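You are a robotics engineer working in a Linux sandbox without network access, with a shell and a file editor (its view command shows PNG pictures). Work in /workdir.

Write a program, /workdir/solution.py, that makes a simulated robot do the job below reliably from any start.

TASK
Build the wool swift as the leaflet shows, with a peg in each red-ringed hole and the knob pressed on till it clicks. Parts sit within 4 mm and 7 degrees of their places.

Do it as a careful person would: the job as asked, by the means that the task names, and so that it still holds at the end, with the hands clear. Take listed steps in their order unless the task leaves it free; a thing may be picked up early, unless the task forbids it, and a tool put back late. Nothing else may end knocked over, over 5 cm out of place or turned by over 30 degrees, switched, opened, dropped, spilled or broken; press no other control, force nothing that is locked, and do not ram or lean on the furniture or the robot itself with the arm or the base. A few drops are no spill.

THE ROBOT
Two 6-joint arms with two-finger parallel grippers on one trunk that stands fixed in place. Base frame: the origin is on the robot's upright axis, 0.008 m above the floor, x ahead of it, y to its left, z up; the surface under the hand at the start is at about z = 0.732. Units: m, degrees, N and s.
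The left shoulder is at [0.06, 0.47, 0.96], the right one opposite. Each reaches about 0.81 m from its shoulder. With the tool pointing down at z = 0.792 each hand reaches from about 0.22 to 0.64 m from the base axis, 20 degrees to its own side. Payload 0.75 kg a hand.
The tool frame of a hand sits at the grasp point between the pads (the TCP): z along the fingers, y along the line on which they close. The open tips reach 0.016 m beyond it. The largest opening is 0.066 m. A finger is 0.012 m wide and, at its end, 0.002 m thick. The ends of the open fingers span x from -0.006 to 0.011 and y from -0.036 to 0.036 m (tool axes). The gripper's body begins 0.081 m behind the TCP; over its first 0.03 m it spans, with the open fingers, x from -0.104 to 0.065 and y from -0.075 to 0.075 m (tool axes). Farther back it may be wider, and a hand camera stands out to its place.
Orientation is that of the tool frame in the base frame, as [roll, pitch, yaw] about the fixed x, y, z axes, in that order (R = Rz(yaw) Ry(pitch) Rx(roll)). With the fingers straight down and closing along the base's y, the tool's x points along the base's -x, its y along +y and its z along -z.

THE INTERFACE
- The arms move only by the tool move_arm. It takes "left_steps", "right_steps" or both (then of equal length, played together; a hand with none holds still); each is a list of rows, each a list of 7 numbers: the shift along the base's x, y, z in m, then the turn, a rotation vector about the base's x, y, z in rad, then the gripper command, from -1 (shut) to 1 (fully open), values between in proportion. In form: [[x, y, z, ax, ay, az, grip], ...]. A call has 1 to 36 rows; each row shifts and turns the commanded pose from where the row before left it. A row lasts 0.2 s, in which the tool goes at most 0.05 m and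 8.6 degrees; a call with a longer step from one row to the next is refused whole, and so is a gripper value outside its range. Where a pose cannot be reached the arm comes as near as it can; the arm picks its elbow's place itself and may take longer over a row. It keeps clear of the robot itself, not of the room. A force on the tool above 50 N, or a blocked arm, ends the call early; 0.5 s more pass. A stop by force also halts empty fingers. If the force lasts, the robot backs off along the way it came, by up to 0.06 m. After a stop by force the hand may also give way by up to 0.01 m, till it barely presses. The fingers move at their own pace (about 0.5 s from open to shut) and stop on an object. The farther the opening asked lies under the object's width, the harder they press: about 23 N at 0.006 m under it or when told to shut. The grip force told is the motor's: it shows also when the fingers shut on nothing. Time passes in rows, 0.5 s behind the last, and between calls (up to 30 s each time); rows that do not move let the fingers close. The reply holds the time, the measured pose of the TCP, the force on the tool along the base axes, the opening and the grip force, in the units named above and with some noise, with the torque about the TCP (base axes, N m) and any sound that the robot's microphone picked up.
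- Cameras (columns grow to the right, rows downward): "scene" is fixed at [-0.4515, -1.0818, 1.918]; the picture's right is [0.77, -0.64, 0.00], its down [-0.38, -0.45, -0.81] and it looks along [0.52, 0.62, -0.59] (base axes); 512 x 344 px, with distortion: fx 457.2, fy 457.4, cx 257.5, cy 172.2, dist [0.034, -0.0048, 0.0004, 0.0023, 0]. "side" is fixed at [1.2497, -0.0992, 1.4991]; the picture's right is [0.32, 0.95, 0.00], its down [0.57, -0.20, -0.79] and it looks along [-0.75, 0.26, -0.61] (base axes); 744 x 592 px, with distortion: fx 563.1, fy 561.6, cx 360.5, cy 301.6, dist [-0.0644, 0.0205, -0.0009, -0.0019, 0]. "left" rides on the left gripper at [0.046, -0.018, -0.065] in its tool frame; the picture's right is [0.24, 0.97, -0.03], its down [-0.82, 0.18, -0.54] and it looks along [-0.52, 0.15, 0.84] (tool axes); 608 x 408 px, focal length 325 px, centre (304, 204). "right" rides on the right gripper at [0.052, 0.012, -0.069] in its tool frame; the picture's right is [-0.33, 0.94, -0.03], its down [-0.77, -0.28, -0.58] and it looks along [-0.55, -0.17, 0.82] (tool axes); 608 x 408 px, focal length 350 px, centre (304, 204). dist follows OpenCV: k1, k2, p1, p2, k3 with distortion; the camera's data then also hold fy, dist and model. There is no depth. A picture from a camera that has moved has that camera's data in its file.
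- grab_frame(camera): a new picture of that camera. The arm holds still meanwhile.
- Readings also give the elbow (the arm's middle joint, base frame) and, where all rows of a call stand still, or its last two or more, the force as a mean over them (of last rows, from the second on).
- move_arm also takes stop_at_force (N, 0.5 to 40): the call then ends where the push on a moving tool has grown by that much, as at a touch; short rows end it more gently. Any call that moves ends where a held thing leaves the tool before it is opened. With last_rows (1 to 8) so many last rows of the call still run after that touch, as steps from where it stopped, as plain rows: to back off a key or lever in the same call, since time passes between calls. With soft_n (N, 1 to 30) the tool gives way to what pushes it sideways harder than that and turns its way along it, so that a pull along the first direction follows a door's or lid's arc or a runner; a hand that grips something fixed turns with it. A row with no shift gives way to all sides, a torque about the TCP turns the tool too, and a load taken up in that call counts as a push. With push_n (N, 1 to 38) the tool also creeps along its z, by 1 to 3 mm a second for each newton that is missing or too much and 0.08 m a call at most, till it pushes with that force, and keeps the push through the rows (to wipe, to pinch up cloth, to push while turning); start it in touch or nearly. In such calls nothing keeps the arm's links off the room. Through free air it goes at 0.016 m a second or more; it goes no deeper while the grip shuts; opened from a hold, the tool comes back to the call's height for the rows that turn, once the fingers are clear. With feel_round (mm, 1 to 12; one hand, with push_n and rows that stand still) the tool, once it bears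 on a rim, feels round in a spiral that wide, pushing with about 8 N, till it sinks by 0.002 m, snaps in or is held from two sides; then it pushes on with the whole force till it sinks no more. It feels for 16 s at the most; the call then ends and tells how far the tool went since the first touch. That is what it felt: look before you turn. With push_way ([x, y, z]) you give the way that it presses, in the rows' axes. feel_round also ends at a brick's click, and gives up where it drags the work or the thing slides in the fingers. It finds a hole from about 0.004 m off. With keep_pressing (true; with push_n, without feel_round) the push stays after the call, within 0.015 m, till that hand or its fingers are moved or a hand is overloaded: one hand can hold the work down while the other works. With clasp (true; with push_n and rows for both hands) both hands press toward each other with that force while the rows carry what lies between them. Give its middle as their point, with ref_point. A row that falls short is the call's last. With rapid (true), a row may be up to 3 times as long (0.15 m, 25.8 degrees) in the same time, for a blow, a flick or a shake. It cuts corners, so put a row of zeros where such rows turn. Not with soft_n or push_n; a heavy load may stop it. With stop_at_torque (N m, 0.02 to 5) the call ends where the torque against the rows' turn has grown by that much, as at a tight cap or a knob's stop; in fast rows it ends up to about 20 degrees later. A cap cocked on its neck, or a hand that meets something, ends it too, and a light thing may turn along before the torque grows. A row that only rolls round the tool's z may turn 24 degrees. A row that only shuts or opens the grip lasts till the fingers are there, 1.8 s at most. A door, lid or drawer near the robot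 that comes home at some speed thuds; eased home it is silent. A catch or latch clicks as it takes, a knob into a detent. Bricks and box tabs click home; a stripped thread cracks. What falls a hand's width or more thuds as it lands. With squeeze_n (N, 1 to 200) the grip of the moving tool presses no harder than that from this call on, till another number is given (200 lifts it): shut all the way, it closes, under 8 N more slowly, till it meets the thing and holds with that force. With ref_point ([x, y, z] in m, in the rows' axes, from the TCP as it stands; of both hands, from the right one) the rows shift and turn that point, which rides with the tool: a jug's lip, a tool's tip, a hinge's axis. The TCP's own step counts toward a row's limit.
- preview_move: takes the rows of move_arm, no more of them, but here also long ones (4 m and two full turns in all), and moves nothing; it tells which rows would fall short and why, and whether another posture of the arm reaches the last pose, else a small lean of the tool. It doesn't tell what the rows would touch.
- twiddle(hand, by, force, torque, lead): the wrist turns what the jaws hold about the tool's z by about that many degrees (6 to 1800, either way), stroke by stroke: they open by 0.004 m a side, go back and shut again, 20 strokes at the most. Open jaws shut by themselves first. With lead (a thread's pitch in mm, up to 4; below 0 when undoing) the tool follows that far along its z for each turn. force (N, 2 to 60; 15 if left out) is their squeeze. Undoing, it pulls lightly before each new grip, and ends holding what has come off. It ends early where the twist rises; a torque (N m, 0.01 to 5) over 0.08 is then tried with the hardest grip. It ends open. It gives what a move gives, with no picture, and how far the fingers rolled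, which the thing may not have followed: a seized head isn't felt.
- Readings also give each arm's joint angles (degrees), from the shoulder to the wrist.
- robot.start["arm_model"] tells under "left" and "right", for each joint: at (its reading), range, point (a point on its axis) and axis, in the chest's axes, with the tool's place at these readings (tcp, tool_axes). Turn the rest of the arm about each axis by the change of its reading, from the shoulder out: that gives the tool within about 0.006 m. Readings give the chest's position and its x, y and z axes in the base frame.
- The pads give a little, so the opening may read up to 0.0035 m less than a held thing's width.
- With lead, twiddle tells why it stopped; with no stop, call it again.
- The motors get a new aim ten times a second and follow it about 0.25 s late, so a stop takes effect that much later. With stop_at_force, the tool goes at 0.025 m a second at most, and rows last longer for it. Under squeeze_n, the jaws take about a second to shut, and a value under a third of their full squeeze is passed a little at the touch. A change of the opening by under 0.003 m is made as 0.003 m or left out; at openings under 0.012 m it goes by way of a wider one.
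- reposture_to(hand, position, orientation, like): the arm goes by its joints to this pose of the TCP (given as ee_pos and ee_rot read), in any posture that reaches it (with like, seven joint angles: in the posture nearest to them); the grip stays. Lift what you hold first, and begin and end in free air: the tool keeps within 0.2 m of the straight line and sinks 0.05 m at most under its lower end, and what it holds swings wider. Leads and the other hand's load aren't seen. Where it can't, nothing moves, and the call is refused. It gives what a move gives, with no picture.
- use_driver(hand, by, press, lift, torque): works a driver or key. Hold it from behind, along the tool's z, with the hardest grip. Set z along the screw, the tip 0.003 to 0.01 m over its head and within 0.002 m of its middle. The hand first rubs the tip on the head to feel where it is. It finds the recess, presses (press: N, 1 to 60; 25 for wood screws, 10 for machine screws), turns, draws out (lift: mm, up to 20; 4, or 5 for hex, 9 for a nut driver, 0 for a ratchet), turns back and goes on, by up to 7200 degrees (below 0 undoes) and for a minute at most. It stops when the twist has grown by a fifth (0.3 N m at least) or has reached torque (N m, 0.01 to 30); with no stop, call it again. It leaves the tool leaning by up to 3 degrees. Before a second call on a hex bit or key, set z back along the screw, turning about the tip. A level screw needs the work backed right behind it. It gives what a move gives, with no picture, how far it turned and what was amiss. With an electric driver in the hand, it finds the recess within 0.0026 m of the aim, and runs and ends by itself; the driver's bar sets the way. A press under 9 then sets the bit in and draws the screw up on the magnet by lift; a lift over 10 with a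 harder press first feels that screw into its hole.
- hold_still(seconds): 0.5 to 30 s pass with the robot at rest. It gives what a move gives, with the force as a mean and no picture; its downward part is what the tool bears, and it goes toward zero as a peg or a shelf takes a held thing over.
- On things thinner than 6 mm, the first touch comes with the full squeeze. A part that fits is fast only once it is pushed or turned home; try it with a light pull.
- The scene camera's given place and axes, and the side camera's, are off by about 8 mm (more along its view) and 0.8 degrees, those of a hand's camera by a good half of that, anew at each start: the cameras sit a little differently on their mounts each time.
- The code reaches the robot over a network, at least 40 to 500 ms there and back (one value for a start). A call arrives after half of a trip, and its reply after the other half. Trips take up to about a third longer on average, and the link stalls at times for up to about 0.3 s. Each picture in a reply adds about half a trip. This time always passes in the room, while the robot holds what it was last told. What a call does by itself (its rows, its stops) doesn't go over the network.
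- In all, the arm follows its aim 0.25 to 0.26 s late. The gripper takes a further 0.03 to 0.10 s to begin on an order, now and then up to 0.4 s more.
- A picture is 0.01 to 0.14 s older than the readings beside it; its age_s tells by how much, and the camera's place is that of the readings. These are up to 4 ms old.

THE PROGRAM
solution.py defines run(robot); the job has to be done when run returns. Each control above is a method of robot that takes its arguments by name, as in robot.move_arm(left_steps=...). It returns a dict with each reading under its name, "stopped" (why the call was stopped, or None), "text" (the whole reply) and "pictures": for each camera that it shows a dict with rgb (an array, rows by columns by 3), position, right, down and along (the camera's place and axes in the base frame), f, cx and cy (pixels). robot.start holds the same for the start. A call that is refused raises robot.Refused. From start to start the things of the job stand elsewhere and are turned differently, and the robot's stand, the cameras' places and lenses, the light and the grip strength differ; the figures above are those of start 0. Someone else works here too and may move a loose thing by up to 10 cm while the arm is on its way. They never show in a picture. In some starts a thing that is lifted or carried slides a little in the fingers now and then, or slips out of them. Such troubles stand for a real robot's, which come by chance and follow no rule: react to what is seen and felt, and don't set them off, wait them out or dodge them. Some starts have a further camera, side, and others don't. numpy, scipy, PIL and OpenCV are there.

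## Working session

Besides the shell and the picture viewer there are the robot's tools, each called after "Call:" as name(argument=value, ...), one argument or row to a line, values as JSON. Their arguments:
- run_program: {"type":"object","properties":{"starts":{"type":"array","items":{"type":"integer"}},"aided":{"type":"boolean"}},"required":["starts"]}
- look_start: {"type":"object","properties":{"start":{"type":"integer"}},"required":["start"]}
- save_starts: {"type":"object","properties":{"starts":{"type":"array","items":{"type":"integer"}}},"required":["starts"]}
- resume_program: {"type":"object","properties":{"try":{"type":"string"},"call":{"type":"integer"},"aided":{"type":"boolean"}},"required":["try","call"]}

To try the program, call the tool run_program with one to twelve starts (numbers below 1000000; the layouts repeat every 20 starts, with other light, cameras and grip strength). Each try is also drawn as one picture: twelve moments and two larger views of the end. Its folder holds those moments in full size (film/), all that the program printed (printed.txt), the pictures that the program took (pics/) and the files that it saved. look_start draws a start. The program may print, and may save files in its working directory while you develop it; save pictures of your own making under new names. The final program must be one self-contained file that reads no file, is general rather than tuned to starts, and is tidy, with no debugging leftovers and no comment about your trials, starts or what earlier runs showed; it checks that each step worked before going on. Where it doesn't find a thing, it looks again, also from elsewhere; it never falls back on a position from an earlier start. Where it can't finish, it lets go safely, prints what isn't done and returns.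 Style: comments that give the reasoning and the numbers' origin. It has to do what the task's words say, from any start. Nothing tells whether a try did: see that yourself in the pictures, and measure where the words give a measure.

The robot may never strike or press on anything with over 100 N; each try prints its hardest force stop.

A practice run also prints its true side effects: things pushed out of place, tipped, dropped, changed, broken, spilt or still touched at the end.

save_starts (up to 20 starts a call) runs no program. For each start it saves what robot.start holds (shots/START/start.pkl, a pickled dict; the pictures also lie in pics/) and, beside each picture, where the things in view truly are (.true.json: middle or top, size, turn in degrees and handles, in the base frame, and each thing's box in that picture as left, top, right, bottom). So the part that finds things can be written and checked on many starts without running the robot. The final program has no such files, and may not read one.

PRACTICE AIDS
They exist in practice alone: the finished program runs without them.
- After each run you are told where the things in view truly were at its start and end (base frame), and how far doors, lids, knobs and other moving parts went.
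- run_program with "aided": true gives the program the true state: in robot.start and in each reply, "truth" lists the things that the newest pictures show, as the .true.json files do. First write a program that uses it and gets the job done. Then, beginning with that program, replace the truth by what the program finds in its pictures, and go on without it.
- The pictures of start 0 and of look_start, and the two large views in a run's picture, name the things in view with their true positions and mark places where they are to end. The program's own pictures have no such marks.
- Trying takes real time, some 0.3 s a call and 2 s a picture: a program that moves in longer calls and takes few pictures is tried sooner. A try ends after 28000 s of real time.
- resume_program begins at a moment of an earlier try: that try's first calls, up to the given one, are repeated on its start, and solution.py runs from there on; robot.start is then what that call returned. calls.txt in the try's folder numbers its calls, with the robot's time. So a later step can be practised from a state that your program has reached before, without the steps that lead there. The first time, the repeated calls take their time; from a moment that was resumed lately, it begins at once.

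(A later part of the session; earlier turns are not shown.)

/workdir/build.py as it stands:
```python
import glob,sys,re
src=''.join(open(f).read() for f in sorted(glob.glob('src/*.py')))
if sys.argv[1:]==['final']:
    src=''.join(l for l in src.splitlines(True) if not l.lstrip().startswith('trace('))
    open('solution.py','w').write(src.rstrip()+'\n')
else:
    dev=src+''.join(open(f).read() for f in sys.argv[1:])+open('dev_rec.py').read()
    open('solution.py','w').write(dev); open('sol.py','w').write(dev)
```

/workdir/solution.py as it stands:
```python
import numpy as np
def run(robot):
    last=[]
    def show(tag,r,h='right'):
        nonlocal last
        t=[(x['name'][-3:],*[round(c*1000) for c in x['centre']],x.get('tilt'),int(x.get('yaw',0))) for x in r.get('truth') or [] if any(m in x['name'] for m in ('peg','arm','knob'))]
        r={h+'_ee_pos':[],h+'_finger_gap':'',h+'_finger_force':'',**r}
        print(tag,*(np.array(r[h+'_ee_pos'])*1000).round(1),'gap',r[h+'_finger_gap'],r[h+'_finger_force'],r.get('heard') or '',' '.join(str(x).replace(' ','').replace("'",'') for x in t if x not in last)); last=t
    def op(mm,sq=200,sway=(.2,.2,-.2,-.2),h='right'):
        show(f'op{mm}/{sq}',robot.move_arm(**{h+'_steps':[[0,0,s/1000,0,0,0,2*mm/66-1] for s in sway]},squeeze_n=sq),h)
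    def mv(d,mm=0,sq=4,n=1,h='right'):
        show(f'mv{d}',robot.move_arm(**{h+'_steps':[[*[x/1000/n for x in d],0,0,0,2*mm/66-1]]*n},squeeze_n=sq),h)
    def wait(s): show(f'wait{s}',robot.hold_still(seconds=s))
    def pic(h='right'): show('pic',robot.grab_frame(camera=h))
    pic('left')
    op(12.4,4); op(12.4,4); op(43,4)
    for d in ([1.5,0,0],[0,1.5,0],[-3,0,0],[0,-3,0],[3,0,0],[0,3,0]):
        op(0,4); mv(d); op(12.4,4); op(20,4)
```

```bash
cd /workdir && export OMP_NUM_THREADS=1 && python build.py && wc -l src/*.py && cat src/70_build.py
```

```text
   114 src/00_head.py
   195 src/10_shape.py
   303 src/20_arm.py
   104 src/30_view.py
   106 src/35_calib.py
   120 src/40_fit.py
    96 src/45_search.py
   188 src/50_part.py
   348 src/60_bench.py
   328 src/65_hands.py
   423 src/70_build.py
  2325 total
# ---------------------------------------------------------------- building

ARMS_TO_FEET = 40 * DEG   # the light arm's turn against the light foot in the leaflet's view from above
HOLE_FLOOR = 4            # mm of wood under the foot's blind hole
KNOB_GAP = 3.5            # mm between arms and knob: 4.8 as it rests on the spindle, 2 once it has clicked
SINKING = 0.7 * MM        # twice what the cameras err by in a ring's height, half of what throws pegs out
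PEG_FALL = 2.5 * MM       # a peg that falls farther as it is let go may rattle out,
PEG_TILT = 1.3 * DEG      # and so may one that leans by 2 degrees, at which it jams in its hole
PEG_SQUEEZE = 4           # N while a peg goes in: it weighs 0.1 N, and pads that are pressed flat would flick it


class Builder(Handler):
    """Puts the swift together."""

    def __init__(self, robot):
        super().__init__(robot)
        self.site = None         # the foot's place
        self.rings = []          # the pegs' places
        self.disturbed = False   # whether the swift may have been touched since it was last looked at

    def make_kit(self):
        """The parts in the leaflet's order."""
        scale = self.scale
        self.foot, self.cross_foot = Bar("foot", FOOT, True, scale), Bar("cross foot", FOOT, False, scale)
        self.light_arm = Bar("light arm", ARM, True, scale, PEG_HOLES)
        self.dark_arm = Bar("dark arm", ARM, False, scale, PEG_HOLES)
        self.spindle, self.bush, self.knob = Spindle("spindle", scale), Bush("bush", scale), Knob("knob", scale)
        self.pegs = [Peg(f"peg {number}", scale) for number in (1, 2, 3, 4)]
        self.stack = [self.foot, self.cross_foot, self.spindle, self.bush, self.light_arm, self.dark_arm, self.knob]
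        self.parts = self.stack + self.pegs
        self.foot.riders = self.cross_foot.riders = self.parts
        self.light_arm.riders = self.dark_arm.riders = [self.light_arm, self.dark_arm, *self.pegs]
        self.spindle.holders = [self.board @ pose(BLOCK_HOLE * scale * MM)]
        for peg in self.pegs:
            peg.holders = [self.board @ pose(hole * scale * MM) for hole in RACK_HOLES]

    def take_stock(self):
        views = self.survey()
        self.make_kit()
        search = Search(views, apply(self.board, WORK_AREA))
        # The plainest things first, so that their edges are not taken for a smaller thing's.
        for alike in ([self.light_arm, self.dark_arm], [self.foot, self.cross_foot], self.pegs, [self.knob],
                      [self.bush], [self.spindle]):
            self.find(alike, search)
        for part in self.parts:
            if part.pose is None:
                views += self.locate(part)
        for light, dark in ((self.foot, self.cross_foot), (self.light_arm, self.dark_arm)):
            dark.pose, light.pose = sorted((light.pose, dark.pose),
                                           key=lambda frame: self.colour_of(dark.shape, frame, views, ())[1])
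            for bar in (light, dark):   # both were sought by the dark one's shape, which is the light one's overturned
                self.refit(bar, views, guesses=bar.lookalikes())
        # The hand leans outward, so the nearest pegs are taken first.
        shoulder = min((arm.shoulder for arm in self.arms), key=lambda point: norm(point - self.pegs[0].middle))
        frames = sorted((peg.pose for peg in self.pegs), key=lambda frame: norm(frame[:3, 3] - shoulder))
        for peg, frame in zip(self.pegs, frames):
            peg.pose = frame
        self.peg_shoulder = shoulder
        self.rings = [ring for bar in (self.light_arm, self.dark_arm) for ring in self.find_rings(bar, views)]

    def find_rings(self, bar, views):
        """The red-ringed holes of an arm, one in each half, as (arm, place along it)."""
        def redness(x):
            points = apply(bar.pose, ([x, 0, ARM[2]] + 0.41 * RING * spokes(16)) * self.scale * MM)
            seen = [(view, points[view.shows(points)]) for view in views]
            tones = [sample(view.tones, view.project(spots)[None])[0] for view, spots in seen if len(spots)]
            return np.median(np.concatenate(tones) @ [0, 1, -1]) if tones else -np.inf

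        place = abs(max(PEG_HOLES, key=redness))
        trace("rings", bar.name, place, [round(redness(x)) if np.isfinite(redness(x)) else None for x in PEG_HOLES])
        bar.shape = bar.make_shape((-place, place))
        return [(bar, side * place * self.scale * MM) for side in (-1, 1)]

    # ---- where things go

    def choose_site(self):
        """A pose for the foot at which the swift stands clear of the other parts and both hands reach all of it.

        Best is midway between the shoulders, just clear of the robot's stand, with each foot pointing at a shoulder.
        """
        def crowding(site):
            crossed = [site, site @ pose(axes=rot_z(np.pi / 2))]
            feet = np.concatenate([apply(frame, self.foot.shape.skin[::3]) for frame in crossed])
            if np.any(abs(apply(inverse(self.board), feet)[:, :2]) > BOARD[:2] * self.scale * MM / 2):
                return np.inf
            raised = pose((self.foot.height + self.bush.height) * UP, rot_z(ARMS_TO_FEET))
            arms = np.concatenate([apply(frame @ raised, self.light_arm.shape.skin[::3]) for frame in crossed])
            late = self.fixtures + [part.body for part in (self.knob, *self.pegs)]
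            rooms = np.array([clearance(feet, self.bodies(self.foot), 0.06), clearance(arms, late, 0.06)])
            return np.sum((0.06 / rooms - 1) ** 2) if rooms.min() > 0.01 else np.inf

        options = []
        for x, y, turn in itertools.product(np.arange(0.36, 0.56, 0.015), np.arange(-0.12, 0.13, 0.02),
                                            range(-40, 41, 10)):
            site = pose([x, y, self.level], rot_z((50 + turn) * DEG))
            # The hand that sets the pegs has to reach past the middle, if with a light load and more lean.
            rings = apply(site @ pose(axes=rot_z(ARMS_TO_FEET)), self.rings[0][1] * spokes(4))
            reach = max(norm((rings - self.peg_shoulder)[:, :2]).max() - 0.02,
                        *(norm((site[:3, 3] - arm.shoulder)[:2]) for arm in self.arms))
            options.append((((reach - 0.55) / 0.05) ** 2 + (turn / 25) ** 2, site))
        _, site = cheapest(options, crowding)
        if site is None:
            raise Setback("there is no room for the swift")
        trace("site", site[:3, 3], bearing(site[:3, 0]) / DEG, _)
        return site

    def seat_of(self, part):
        """The part's seat on the swift as that was last seen."""
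        def upright(place, height, turn=0.0):
            return pose([*place[:2], self.level + height], rot_z(turn))

        def across(bar):
            return bearing(bar.pose[:3, 0]) + np.pi / 2

        if part is self.foot:
            return Seat(self.site)
        feet = self.foot.height
        if part is self.cross_foot:
            return Seat(upright(self.foot.middle, 0, across(self.foot)), feet, [self.foot])
        hole = apply(self.cross_foot.pose, feet * UP)
        floor = HOLE_FLOOR * self.scale * MM
        if part is self.spindle:
            return Seat(upright(hole, floor), feet - floor, [self.foot, self.cross_foot])
        tip, length = apply(self.spindle.pose, self.spindle.height * UP), floor + self.spindle.height
        post = [self.cross_foot, self.spindle]
        if part is self.bush:
            return Seat(upright(hole, feet), length - feet, post, tip)
        under = feet + self.bush.height
        if part is self.light_arm:
            turn = across(self.cross_foot) + ARMS_TO_FEET
            return Seat(upright(self.spindle.middle, under, turn), length - under, post, tip)
        if part is self.dark_arm:
            return Seat(upright(self.light_arm.middle, under, across(self.light_arm)), length - under, [self.light_arm])
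        if part is self.knob:
            over = under + self.dark_arm.height + KNOB_GAP * self.scale * MM
            return Seat(upright(self.dark_arm.middle, over), length - over, [self.dark_arm])
        bar, place = self.rings[self.pegs.index(part)]
        tenon = PEG[2][1] * self.scale * MM
        return Seat(pose(apply(bar.pose, [place, 0, bar.height]) - tenon * UP), tenon, [bar])

    def is_seated(self, part):
        """Whether the part, as last seen, is within a little less than the 4 mm and 7 degrees that are asked."""
        offset = inverse(self.seat_of(part).pose) @ part.pose
        turn = abs(wrap(bearing(offset[:3, 0]), np.pi))
        trace("seated?", part.name, offset[:3, 3] / MM, "tilt", tilt_of(offset) / DEG, "turn", turn / DEG)
        # The spindle keeps bush and knob straight; they are too squat for their tilt to be seen that finely.
        if tilt_of(offset) > (25 if part in (self.bush, self.knob) else 6.5) * DEG or abs(offset[2, 3]) > 3.5 * MM:
            return False
        if part is self.foot:   # it need only be handy
            return norm(offset[:2, 3]) < 10 * MM and turn < 6 * DEG
        return norm(offset[:2, 3]) < 3.5 * MM and (turn < 6 * DEG or not isinstance(part, Bar))

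    # ---- mounting

    def rest_for(self, arm, peg):
        """How the free hand may rest on the other end of a peg's arm, as (tool pose, lowest fingertip); or None."""
        bar, place = self.rings[self.pegs.index(peg)]
        things, busy = self.bodies(bar) + self.ground + self.clutter, self.swept(arm.other, self.seat_of(peg))
        options = []
        for rank, along in enumerate(LANDS):
            spot = apply(bar.pose, [-np.sign(place) * along * self.scale * MM, 0, bar.height])
            for lean, side_lean, spin in itertools.product(range(-10, 51, 10), range(-30, 31, 15), range(-90, 91, 30)):
                axes = leaning(arm, spot, lean, side_lean, spin)
                tip = FINGERTIPS[np.argmin(FINGERTIPS @ axes[2])]
                tool = pose(spot - axes @ tip, axes)
                options.append((arm.strain(tool) + 0.3 * rank ** 2 + 2 * (1 + axes[2, 2]), (tool, tip)))

        def crowding(option):
            bodies = arm.bodies(arm.reach(option[0]), 0)
            room = min(clearance(skin_of(bodies), things, 0.04), clearance(skin_of(bodies[2:]), [bar.body], 0.04),
                       clearance(skin_of(bodies), busy, 0.055) - 0.015)
            return (0.04 / room - 1) ** 2 if room > 0.012 else np.inf

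        def cut_off(option):
            return np.inf if self.route(arm, shifted(option[0], HOVER * UP), arm.other.joints) is None else 0

        arm.set_opening(0)
        _, choice = cheapest(options, crowding, cut_off)
        trace("steady", peg.name, "cost", _, choice and arm.joints_for(choice[0]) / DEG)
        if choice is None:
            arm.set_opening(FULL_OPENING)
        return choice

    def lower_steadied(self, arm, tool, tip):
        """Lowers the held peg into its hole while the free hand rests on its arm; tells whether it is well in.

        The arms see-saw under less than 0.4 N, which cannot be felt. If one springs back, as when a peg that has
        caught on the hole's edge slips in, the jolt makes all other pegs rattle out. Steadied, it cannot tip.
        """
        peg, helper = arm.held, arm.other
        self.travel(helper, shifted(tool, HOVER * UP), has_priority=False)
        helper.glide(shifted(tool, 7 * MM * UP), 6 * MM)
        helper.settle(shifted(tool, 4 * MM * UP), tip, 2 * MM)
        helper.creep(shifted(tool, -MM * UP), tip)
        self.track(*self.seat_of(peg).bases, [View(arm), View(helper)])
        is_in = self.enter(arm, self.seat_of(peg))
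        helper.creep(shifted(tool, 1.5 * MM * UP), tip)
        helper.glide(shifted(tool, HOVER * UP), 4 * MM)
        self.park(helper, has_priority=False)
        return is_in

    def ease_in(self, arm, level):
        """Eases the held peg down into an arm that is free to tip; tells whether it may be let go.

        It goes by small steps, while both cameras watch whether its seat leaves the level that it has untouched.
        In the end it has to hang straight and free just over the hole's floor, or it may jump as it is let go.
        """
        def heights():
            """Of the peg over its seat, and of the seat under its level."""
            over = (arm.tool @ arm.hold)[2, 3] - seat.pose[2, 3]
            return over, level - seat.pose[2, 3] - min(over, 0)

        peg, tip, tolerance = arm.held, arm.hold[:3, 3], PEG_TILT
        seat, inside = self.seat_of(peg), False
        way, wanted = arm.fine_way(self.tool_for(arm, seat.pose), tip), heights()[0]
        if wanted > seat.depth:
            wanted = seat.depth + 4 * MM
            arm.glide(way(wanted + 3 * MM), 6 * MM)
            arm.settle(way(wanted), tip, MM)
        level = np.clip(seat.pose[2, 3], level - MM, level + MM)   # looks from different sides differ by up to this
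        for _ in range(40):
            self.check_load(arm, seat, [View(arm), View(arm.other)])
            seat, seen = self.seat_of(peg), arm.tool
            if heights()[0] > seat.depth:
                level = seat.pose[2, 3]
            to_go, sunk = heights()
            trace("ease", "to go", to_go / MM, "sunk", sunk / MM, "off", ((seen @ arm.hold) - seat.pose)[:2, 3] / MM, "wanted", wanted / MM, "tilt", tilt_of(seen @ arm.hold) / DEG, "askew", tilt_of(way(to_go) @ inverse(seen)) / DEG)
            inside = to_go < seat.depth - 3.5 * MM   # the chamfers of hole and peg are 2 mm deep together
            home = to_go - min(sunk, 0) < PEG_FALL and abs(sunk) < SINKING
            if home and tilt_of(seen @ arm.hold) < tolerance or sunk > SINKING and not inside:
                break
            if home or not inside:
                tip = arm.hold[:3, 3]
                way = arm.fine_way(self.tool_for(arm, seat.at(sunk)), tip)
            if home:   # straightening it takes the jerky shoulder, so this is not done for ever
                wanted, tolerance = PEG_FALL, tolerance + 0.15 * DEG
                arm.nudge(way(wanted), tip)
                continue
            for _ in range(6):
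                wanted += 0.6 * MM if sunk > SINKING else -0.6 * MM
                arm.nudge(way(wanted), tip, fine=True)
                if sunk > SINKING or abs(arm.miss(seen, tip)[2]) > 0.6 * MM:
                    break
        return inside

    def enter_peg(self, arm, seat):
        """Gets the held peg into its hole, with the free hand's help if that gets there; tells whether it is in."""
        rest = self.rest_for(arm.other, arm.held)
        if rest:
            if not self.lower_steadied(arm, *rest):
                return False
            self.inspect_load(arm, seat)
            trace("relevel", (self.seat_of(arm.held).pose[2, 3] - seat.pose[2, 3]) / MM)
        return self.ease_in(arm, seat.pose[2, 3]) or self.back_out(arm, seat)

    def enter(self, arm, seat):
        """Lowers the held part into its seat, or else lifts it clear again; tells whether it is in."""
        return self.lower(arm, seat) or self.back_out(arm, seat)

    def back_out(self, arm, seat):
        arm.glide(self.tool_for(arm, seat.at(seat.depth + HOVER)), 6 * MM)
        return False

    def insert(self, arm):
        """Puts the held part into its seat, and looks whether it is there."""
        part = arm.held
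        opening = self.carry(arm, self.seat_of(part))
        enter = self.enter
        if part in self.pegs:
            enter = self.enter_peg
            arm.set_opening(0, PEG_SQUEEZE)
        self.disturbed = True
        for _ in range(3):
            self.inspect_load(arm, self.seat_of(part))
            if enter(arm, self.seat_of(part)):
                break
        else:
            raise Setback(f"the {part.name} does not go in")
        self.let_go(arm, opening)
        seat, views = self.seat_of(part), [View(arm), View(arm.other)]
        part.pose = seat.pose
        for base in seat.bases:
            self.track(base, views)
        if not (self.refit(part, views) and self.is_seated(part)):
            raise Setback(f"the {part.name} is not seen in its seat")
        self.disturbed = False

    def press_knob(self):
        """Presses on the knob's dome, harder and harder, till it clicks. Fingers that grip it would slide."""
        knob, opening, tips = self.knob, 13 * MM, 8.5 * MM   # tips this far apart centre themselves on the dome
        frame, options = pose(knob.middle - knob.shape.middle), []
        for arm, lean in itertools.product(self.arms, (0, 10, 20, 30, 40)):
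            grip = grip_at(knob.height * UP, lean * DEG, tips)
            cost, hand = self.hand_for(arm, knob, frame, grip, LIFT, [opening])
            options.append((cost + (lean / 20) ** 2, (arm, hand)))
        _, choice = cheapest(options)
        if choice is None:
            raise Setback("no hand gets at the knob")
        arm, (tool, _) = choice
        trace("press", arm.name, arm.joints_for(tool) / DEG, tilt_of(tool) / DEG)
        self.park(arm.other)
        arm.opening = opening
        self.travel(arm, shifted(tool, LIFT * UP))
        self.disturbed = True
        arm.sink(lambda height: shifted(tool, height * UP), PAD + tips * UP, 2 * MM, -8 * MM, (0, *range(3, 40, 3)))
        arm.glide(shifted(tool, LIFT * UP))
        if not self.clicked:
            raise Setback("the knob has not clicked")

    @property
    def clicked(self):
        return any(arm.clicks for arm in self.arms)

    def fetch(self, part):
        """Picks a part up so that it can go into its seat, unless it is there. It may have to be laid anew first."""
        for _ in range(3):
            views = self.locate(part)
            if part is self.foot:
                self.site = self.choose_site()
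            if self.is_seated(part):
                return
            overturned = isinstance(part, Bar) and tilt_of(part.pose) > 45 * DEG
            seat = self.seat_of(part)
            plan = self.plan_grip(part, Seat(part.pose) if overturned else seat)
            if plan is None:
                place = self.stopover(part, seat)
                self.pick_up(part, views, *self.plan_grip(part, place))
                self.lay_down(self.carrier, place)
                continue
            self.pick_up(part, views, *plan)
            if overturned:
                self.hand_over(self.carrier)
            if self.hand_at(self.carrier, seat):
                return
            self.put_back(self.carrier)
        raise Setback(f"the {part.name} cannot be taken the right way up")

    def mount(self, part):
        """One try at having a part in its seat. After two tries with one grip, it is put back and gripped anew."""
        if self.carrier and (self.carrier.held is not part or part.tries % 2):
            self.put_back(self.carrier)
        if part in self.pegs and sum(peg.tries for peg in self.pegs) == 1:
            # First the ring on the helping hand's side, which that cannot steady, then the one next to the robot.
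            order = [0.3, np.sign(self.peg_shoulder[1]), 0]
            self.rings.sort(key=lambda ring: apply(ring[0].pose, [ring[1], 0, 0]) @ order)
        if not self.carrier:
            self.fetch(part)
        if self.carrier:
            self.insert(self.carrier)
        if part is self.knob and not self.clicked:
            self.press_knob()
        part.mounted = True

    def check_swift(self):
        """Looks where the swift stands now; what is not seen in its seat has to be mounted anew."""
        mounted = [part for part in self.parts if part.mounted]
        views = []
        for _ in range(3 if mounted else 0):
            views.append(self.look(skin_of([part.body for part in mounted]), views, distance=0.28))
        # The feet may have been pushed over the felt, and the arms turn freely.
        for bar in [bar for bar in (self.cross_foot, self.foot) if bar.mounted][:1]:
            self.track(bar, views, spreads(5, 1, 1, 4), [shifted(bar.pose, way) for way in (0, *0.012 * spokes(6))])
        for bar in [bar for bar in (self.dark_arm, self.light_arm) if bar.mounted][:1]:
            turns = [bar.pose @ pose(axes=rot_z(turn * DEG)) for turn in range(-40, 41, 5)]
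            self.track(bar, views, spreads(2, 1, 2, 3), turns)
        if self.dark_arm.mounted:   # the arms have some play against each other
            self.refit(self.light_arm, views)
        # The top part holds those under it in place, and the knob, once it has clicked, holds them all.
        for part in [part for part in reversed(mounted) if part in self.pegs or not self.clicked]:
            guesses = [part.pose, self.seat_of(part).pose]
            part.mounted = self.refit(part, views, guesses=guesses) and self.is_seated(part)
            if part.mounted and part in self.stack:
                break
        self.disturbed = False

    # ---- the whole job

    def next_part(self):
        """The first part that is not mounted, or of the pegs the one tried least; None if that is hopeless."""
        if self.clicked:
            self.knob.mounted = True
        waiting = [part for part in self.stack if not part.mounted]
        waiting += sorted((peg for peg in self.pegs if not peg.mounted), key=lambda peg: peg.tries // 2)
        return waiting[0] if waiting and waiting[0].tries < PATIENCE else None

    def build(self):
        self.take_stock()
        for _ in range(PATIENCE * len(self.parts)):
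            try:
                if self.disturbed or not self.next_part():
                    self.check_swift()
                part = self.next_part()
                if part is None:
                    return
                part.tries += 1
                self.mount(part)
            except Setback as setback:
                trace("SETBACK", setback)
                print(f"Trying again: {setback}.")
                with contextlib.suppress(Setback):
                    self.recover()

    def leave(self):
        """Takes the hands away, empty, and tells what is not done."""
        for _ in range(3):
            with contextlib.suppress(Setback):
                if self.carrier:
                    self.put_back(self.carrier)
            with contextlib.suppress(Setback):
                self.recover()
        missing = [part.name for part in self.parts if not part.mounted] if self.parts else ["all parts"]
        trace("END", missing)
        print(f"Not mounted: {', '.join(missing)}." if missing else "The swift is built.")


def run(robot):
    builder = Builder(robot)
    try:
        builder.build()
    except Setback as setback:
        trace("SETBACK", setback)
        print(f"Cannot go on: {setback}.")
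    builder.leave()
```

```bash
cd /workdir && cat src/65_hands.py
```

```text
# ---------------------------------------------------------------- picking up and putting down

LIFT = 35 * MM                           # clears the deepest hole that a part may stand in
HOVER = 16 * MM                          # how far over its first touch a held part is looked at
PLAYS = np.array([26, 18, 12, 7]) * MM   # how much wider than a part the fingers open; the more, the safer


class Seat:
    """Where a part is to go: its pose there, how far above that it first touches, and what it goes onto."""

    def __init__(self, frame, depth=0.0, bases=(), mouth=None):
        self.pose, self.depth, self.bases = frame, depth, bases
        self.slant = np.zeros(3) if mouth is None else (mouth - frame[:3, 3]) * [1, 1, 0] / depth

    def at(self, height):
        """The part's pose at this height on its way in."""
        return shifted(self.pose, height * UP + self.slant * np.clip(height, 0, self.depth))


class Handler(Bench):
    """Takes parts from where they lie to where they are wanted."""

    @property
    def carrier(self):
        """The arm that holds a part, if any does."""
        return next((arm for arm in self.arms if arm.held), None)

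    def track(self, base, views, spread=spreads(3, 1, 1, 3), guesses=()):
        """Corrects the pose of a part of the swift, and of all that moves with it; tells whether it is seen."""
        before = base.pose
        seen = self.refit(base, views, spread, guesses)
        for rider in base.riders:
            if rider.mounted and rider is not base:
                rider.pose = base.pose @ inverse(before) @ rider.pose
        return seen

    # ---- planning

    def hand_for(self, arm, part, frame, grip, rise=LIFT, openings=None):
        """The cost of the best way round to have a grip on a part at this pose, and its (tool pose, opening).

        The hand has to be able to back off along its fingers, and to rise so far with the part.
        """
        obstacles = self.bodies(part)

        def awkwardness(option):
            tool = option[0]
            return (arm.strain(part.withdrawn(tool, grip)) + arm.strain(shifted(tool, rise * UP))) / 4

        def crowding(option):
            tool, opening = option
            bodies = arm.bodies(arm.reach(tool), opening)
            fingers, rest = skin_of(bodies[:2]), skin_of(bodies[2:])
            # A finger that brushes a loose neighbour only pushes it aside; anything more is out of the question.
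            if clearance(fingers, self.fixtures + self.ground, MM) < 0.5 * MM:
                return np.inf
            backed_off = skin_of(arm.bodies(arm.reach(part.withdrawn(tool, grip)), opening)[2:])
            beside_fingers = clearance(fingers, obstacles, 0.02)
            beside_rest = clearance(np.r_[rest, backed_off], obstacles + self.ground, 0.03)
            if beside_fingers < -4 * MM or beside_rest < 3 * MM:
                return np.inf
            return 3 * np.exp(-beside_fingers / (4 * MM)) + 4 * np.exp(-beside_rest / (8 * MM))

        tools = part.equivalents(frame) @ grip
        from_above = (abs(tools[:, 2, 1]) < part.slant) & (tools[:, 2, 2] < -0.45)
        strains = [(arm.strain(tool), tool) for tool in tools[from_above]]
        return cheapest([(strain + 0.2 * rank ** 2, (tool, opening)) for strain, tool in strains
                         for rank, opening in enumerate(openings or part.girth + PLAYS)], awkwardness, crowding)

    def plan_grip(self, part, seat):
        """The best way to take a part to a seat, as (arm, grip, tool pose, opening); or None."""
        least, best = np.inf, None
        grips = sorted(part.grips(part.pose), key=lambda pair: pair[0])
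        for (cost, grip), arm in itertools.product(grips, self.arms):
            if cost >= least:
                break
            taking, hand = self.hand_for(arm, part, part.pose, grip)
            if cost + taking < least:
                # Whatever went wrong with an earlier grip may do so again, so unlike ones are preferred.
                cost += sum(2 * np.exp(-norm(twist_between(hand[0], take) / np.repeat([0.02, 20 * DEG], 3)))
                            for take in part.takes)
                cost += taking + self.hand_for(arm, part, seat.pose, grip, seat.depth + HOVER)[0]
                if cost < least:
                    least, best = cost, (arm, grip, *hand)
        trace("plan", part.name, "cost", least)
        return best

    def holds_at(self, part, frame):
        """All the arms and grips that get at a part at this pose, with their costs."""
        options = [(cost + self.hand_for(arm, part, frame, grip)[0], (arm, grip))
                   for cost, grip in part.grips(frame) for arm in self.arms]
        return [option for option in options if option[0] < np.inf]

    def free_places(self, part):
        """Poses for a part on free felt, within easy reach of one hand or midway between both."""
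        others = self.bodies(part) + self.clutter
        grid = itertools.product(np.linspace(-0.12, 0.12, 7), np.linspace(-0.36, 0.36, 19), [0])
        spots = apply(self.board, np.array(list(grid)))
        for turn, axes in itertools.product(range(0, 360, 30), part.attitudes()):
            frames = [pose(spot, rot_z(turn * DEG)) @ resting(part.shape, axes, 0) for spot in spots]
            rooms = np.array([clearance(apply(frame, part.shape.skin), others, 0.12) for frame in frames])
            for handy in itertools.product((0.33, 0.45), (-0.33, -0.18, 0, 0.18, 0.33)):
                best = np.argmin(norm(spots[:, :2] - handy) - 1.5 * rooms + (rooms < ROOM))
                if rooms[best] >= ROOM:
                    yield frames[best]

    def stopover(self, part, seat):
        """A free place on the felt where a part can be gripped anew, if no single grip takes it to its seat.

        The hand can turn a part by a quarter at a time, so one that is upside down is first laid on its side.
        """
        def leg(holds, frame):
            return cheapest(holds, lambda hold: self.hand_for(hold[0], part, frame, hold[1])[0])[0]

        legs = [functools.partial(leg, self.holds_at(part, frame)) for frame in (part.pose, seat.pose)]
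        _, frame = cheapest([(0, frame) for frame in self.free_places(part)], *legs)
        if frame is None:
            raise Setback(f"no grip takes the {part.name} to its seat")
        trace("stopover", part.name, frame[:3, 3], frame[:3, 2], _)
        return Seat(frame)

    # ---- picking up

    def pick_up(self, part, views, arm, grip, take, opening):
        """Grips a part that these views have shown, as planned, and lifts it."""
        def approach():
            self.park(arm.other)
            arm.opening = opening
            self.travel(arm, part.withdrawn(take, grip))

        def still_there():
            views.append(View(arm))
            hidden = views[-1].shows(apply(part.pose, part.shape.skin), self.bodies(part)).mean() < 0.1
            return hidden or self.refit(part, views[-1:], spreads(1, 0.5, 0.5, 1)) and self.refit(part, views)

        def drift():
            return apply(part.pose, point) - apply(take, PAD)

        def give_up(reason):
            arm.glide(part.withdrawn(take, grip))
            raise Setback(reason)

        trace("grip", part.name, arm.name, "at", apply(grip, PAD) / MM, "lean", np.arctan2(grip[0, 2], -grip[2, 2]) / DEG, "play", (opening - part.girth) / MM, "take", arm.joints_for(take) / DEG)
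        part.takes.append(take)
        point = apply(inverse(part.pose) @ take, PAD)
        approach()
        # Someone may have moved it meanwhile. From straight above a pale peg may not show on the pale rack, though.
        if not still_there():
            if not self.recognise(part, views) or norm(drift()) > 3 * MM:
                raise Setback(f"the {part.name} has moved")
            approach()
        take = shifted(take, drift())
        arm.settle(part.withdrawn(take, grip), PAD, 1.5 * MM, 3 * MM, 4)
        arm.glide(take @ pose(-3 * MM * UP))
        arm.settle(take, PAD, 1.5 * MM, 2 * MM, 4)
        if not still_there():
            give_up(f"the {part.name} is not seen between the fingers")
        take = shifted(take, drift())
        arm.settle(take, PAD, 1.2 * MM, 1.5 * MM, 6)
        trace("take miss", arm.miss(take, PAD) / MM)
        if norm(arm.miss(take, PAD)) > 4 * MM:
            give_up(f"the fingers do not get round the {part.name}")
        arm.set_opening(0)
        trace("gap", arm.gap / MM, part.width / MM)
        if not arm.grips(part, grip):
            arm.set_opening(opening)
            give_up(f"the fingers missed the {part.name}")
        arm.held, arm.hold = part, inverse(grip)
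        arm.glide(shifted(take, LIFT * UP), 6 * MM)   # slowly, out of the hole that it may stand in

    def hand_over(self, giver):
        """Passes a bar that was taken from its underside or its edge to the other hand, which takes it from its top."""
        part, taker = giver.held, giver.other
        opening, back = part.girth + PLAYS[0], pose(-0.07 * UP)
        grips = [(cost, grip) for cost, each in part.grips(np.eye(4)) for grip in part.equivalents(np.eye(4)) @ each]
        place = np.array([0.38, 0, self.level + 0.27])   # in free air, where both hands are at ease
        options = []
        for angles in itertools.product(range(0, 91, 15), range(-60, 61, 20), range(0, 360, 30)):
            give = pose(place, leaning(giver, place, *angles))
            strain = giver.strain(give) + giver.strain(give @ back)
            for cost, grip in grips if strain < np.inf else ():
                take = give @ giver.hold @ grip
                options.append((cost + strain + taker.strain(take) + taker.strain(take @ back), (give, grip)))

        def crowding(option):
            frame = option[0] @ giver.hold
            one, other = [arm.bodies(arm.reach(tool), opening) + arm.bodies(arm.reach(tool @ back), opening)
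                          for arm, tool in ((giver, option[0]), (taker, frame @ option[1]))]
            if clearance(skin_of(one + other + [(part.shape, frame)]), self.bodies() + self.ground, 0.05) < 0.05:
                return np.inf
            room = clearance(skin_of(one), other, 0.05)
            return (0.05 / room - 1) ** 2 if room > ROOM else np.inf

        _, choice = cheapest(options, crowding)
        if choice is None:
            raise Setback(f"the hands cannot turn the {part.name} over")
        give, grip = choice
        trace("hand over", _, giver.joints_for(give) / DEG, taker.joints_for(give @ giver.hold @ grip) / DEG, (give @ giver.hold)[:3, 0])
        self.travel(giver, give)
        taker.opening = opening
        self.travel(taker, give @ giver.hold @ grip @ back, has_priority=False)
        if self.check_load(giver, Seat(part.pose), [View(giver), View(taker)]) > 2 * MM:
            raise Setback(f"the {part.name} cannot be made out")
        take = giver.tool @ giver.hold @ grip
        taker.glide(part.withdrawn(take, grip))
        taker.settle(part.withdrawn(take, grip), PAD, 2 * MM, 2 * MM, 4)
        taker.glide(take)
        taker.settle(take, PAD, MM, MM, 6)
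        taker.set_opening(0)
        if taker.grips(part, grip):
            giver.held, taker.held, taker.hold = None, part, inverse(grip)
        free = self.carrier.other
        free.set_opening(opening)
        free.glide(free.tool @ back)
        if free is taker:
            raise Setback(f"the fingers missed the {part.name}")

    # ---- putting down

    def check_load(self, arm, seat, views):
        """Corrects how the part sits in the fingers and where its bases stand; returns how uncertain that stays."""
        part, pads = arm.held, arm.tool @ pose(PAD)
        # The pads fix the part sideways; it may slide between them and swivel about the line that they close on.
        spread = [4 * MM, 0.7 * MM, 5 * MM, DEG, 5 * DEG, DEG, 0]
        for x, swivel, z in itertools.product((0, -2, 2), repeat=3):
            guess = moved(pads, np.array([x, 0, z, 0, swivel, 0, 0]) * spread) @ pose(-PAD) @ arm.hold
            fit = Fit(part.shape, guess, pads, spread, views, self.bodies())
            trace("hold", part.name, (x, swivel, z), "support", fit.support, "state", fit.state * [4, .7, 5, 1, 5, 1, 0], "doubt", fit.doubt(np.zeros(3)) / MM, show=(views, part.shape, fit.pose))
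            if fit.support > (PLAIN if x or swivel or z else SEEN) * part.contrast:
                arm.hold = inverse(arm.tool) @ fit.pose
                if not all([self.track(base, views) for base in seat.bases]):
                    break
                doubts = [base.doubt((inverse(base.pose) @ seat.pose)[:3, 3]) for base in seat.bases[:1]]
                trace("   doubts", fit.doubt(np.zeros(3)) / MM, np.array(doubts or [0]) / MM)
                return max([fit.doubt(np.zeros(3)), *doubts])
        return np.inf

    def swept(self, arm, seat):
        """The room that an arm takes up as it puts its part into a seat and backs off."""
        down = self.tool_for(arm, seat.pose)
        return [(shape, tool @ inverse(arm.tool) @ frame) for shape, frame in arm.bodies(arm.joints, FULL_OPENING)
                for tool in (down, arm.held.withdrawn(down, inverse(arm.hold)))]

    def inspect_load(self, arm, seat):
        """Checks the part over its seat, with the other hand as an onlooker."""
        part, views = arm.held, [View(arm)]
        near = part.shape.skin[norm(part.shape.skin[:, :2]) < 0.06]
        points = np.concatenate([apply(frame, near) for frame in (arm.tool @ arm.hold, seat.pose)])
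        for enough in (0.5 * MM, 0.6 * MM, 0.8 * MM):
            views.append(self.look(points, views, [arm.other], 0.2, self.swept(arm, seat)))
            if self.check_load(arm, seat, views) < enough:
                return
        raise Setback(f"the {part.name} or its seat cannot be made out")

    @staticmethod
    def tool_for(arm, frame):
        """The tool pose nearest to the present one that has the held part at a pose, or at one that is as good."""
        turn = bearing((inverse(frame) @ arm.tool @ arm.hold)[:3, 1]) - np.pi / 2
        if isinstance(arm.held, Bar):
            turn -= wrap(turn, np.pi)
        return frame @ pose(axes=rot_z(turn)) @ inverse(arm.hold)

    def hand_at(self, arm, seat):
        """The (tool pose, opening) with which an arm can put its part into a seat as it holds it; or None."""
        return self.hand_for(arm, arm.held, seat.pose, inverse(arm.hold), seat.depth + HOVER)[1]

    def carry(self, arm, seat):
        """Takes the held part to just above a seat; returns how far the fingers may open there."""
        hand = self.hand_at(arm, seat)
        if hand is None:
            raise Setback(f"the {arm.held.name} cannot be put there as it is held")
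        tool, opening = hand
        trace("put", arm.joints_for(tool) / DEG)
        self.park(arm.other)
        self.travel(arm, shifted(tool, (seat.depth + HOVER) * UP))
        if not arm.still_holds():
            raise Setback(f"the {arm.held.name} has slipped")
        return opening

    def lower(self, arm, seat):
        """Lowers the held part into its seat, with a light push at most; tells whether it is well in."""
        turned = inverse(seat.pose) @ self.tool_for(arm, seat.pose)
        height = arm.sink(lambda over: seat.at(over) @ turned, arm.hold[:3, 3], seat.depth, 1.2 * MM, (0, 0, 2, 4, 6))
        arm.follow([arm.joints])   # takes the push off, or the hand would drop as it opens
        return height < max(3 * MM, seat.depth / 5)

    def let_go(self, arm, opening):
        part, here = arm.held, arm.tool
        part.pose, arm.held = here @ arm.hold, None
        arm.set_opening(opening)
        arm.glide(part.withdrawn(here, inverse(arm.hold)))

    def lay_down(self, arm, place):
        """Puts the held part down where a millimetre does not matter."""
        opening = self.carry(arm, place)
        with contextlib.suppress(Setback):
            self.inspect_load(arm, place)
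        self.lower(arm, place)
        self.let_go(arm, opening)

    def put_back(self, arm):
        """Returns the held part to where it was taken from, which may be a hole, or else lays it on free felt."""
        part = arm.held
        _, frame = cheapest([(0, part.pose)] + [(20, frame) for frame in self.free_places(part)],
                            lambda frame: self.hand_for(arm, part, frame, inverse(arm.hold))[0])
        if frame is None:
            raise Setback(f"there is no place to lay the {part.name}")
        self.lay_down(arm, Seat(frame, LIFT - HOVER))

    def recover(self):
        """After a setback: sees whether a hand still holds its part, and takes the hands out of the way."""
        arm = self.carrier
        if arm:
            arm.set_opening(0)
            if not arm.still_holds():
                print(f"The {arm.held.name} slipped out of the fingers.")
                trace("DROPPED", arm.held.name)
                under = arm.tool @ arm.hold
                arm.held.pose, arm.held = shifted(under, (self.level - under[2, 3]) * UP), None
        for arm in self.arms:
            with contextlib.suppress(Unreachable):
                if arm.tool[2, 3] < self.level + 0.12:
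                    arm.glide(shifted(arm.tool, 0.05 * UP))
        for arm in self.arms:
            with contextlib.suppress(Unreachable):
                self.park(arm)
```

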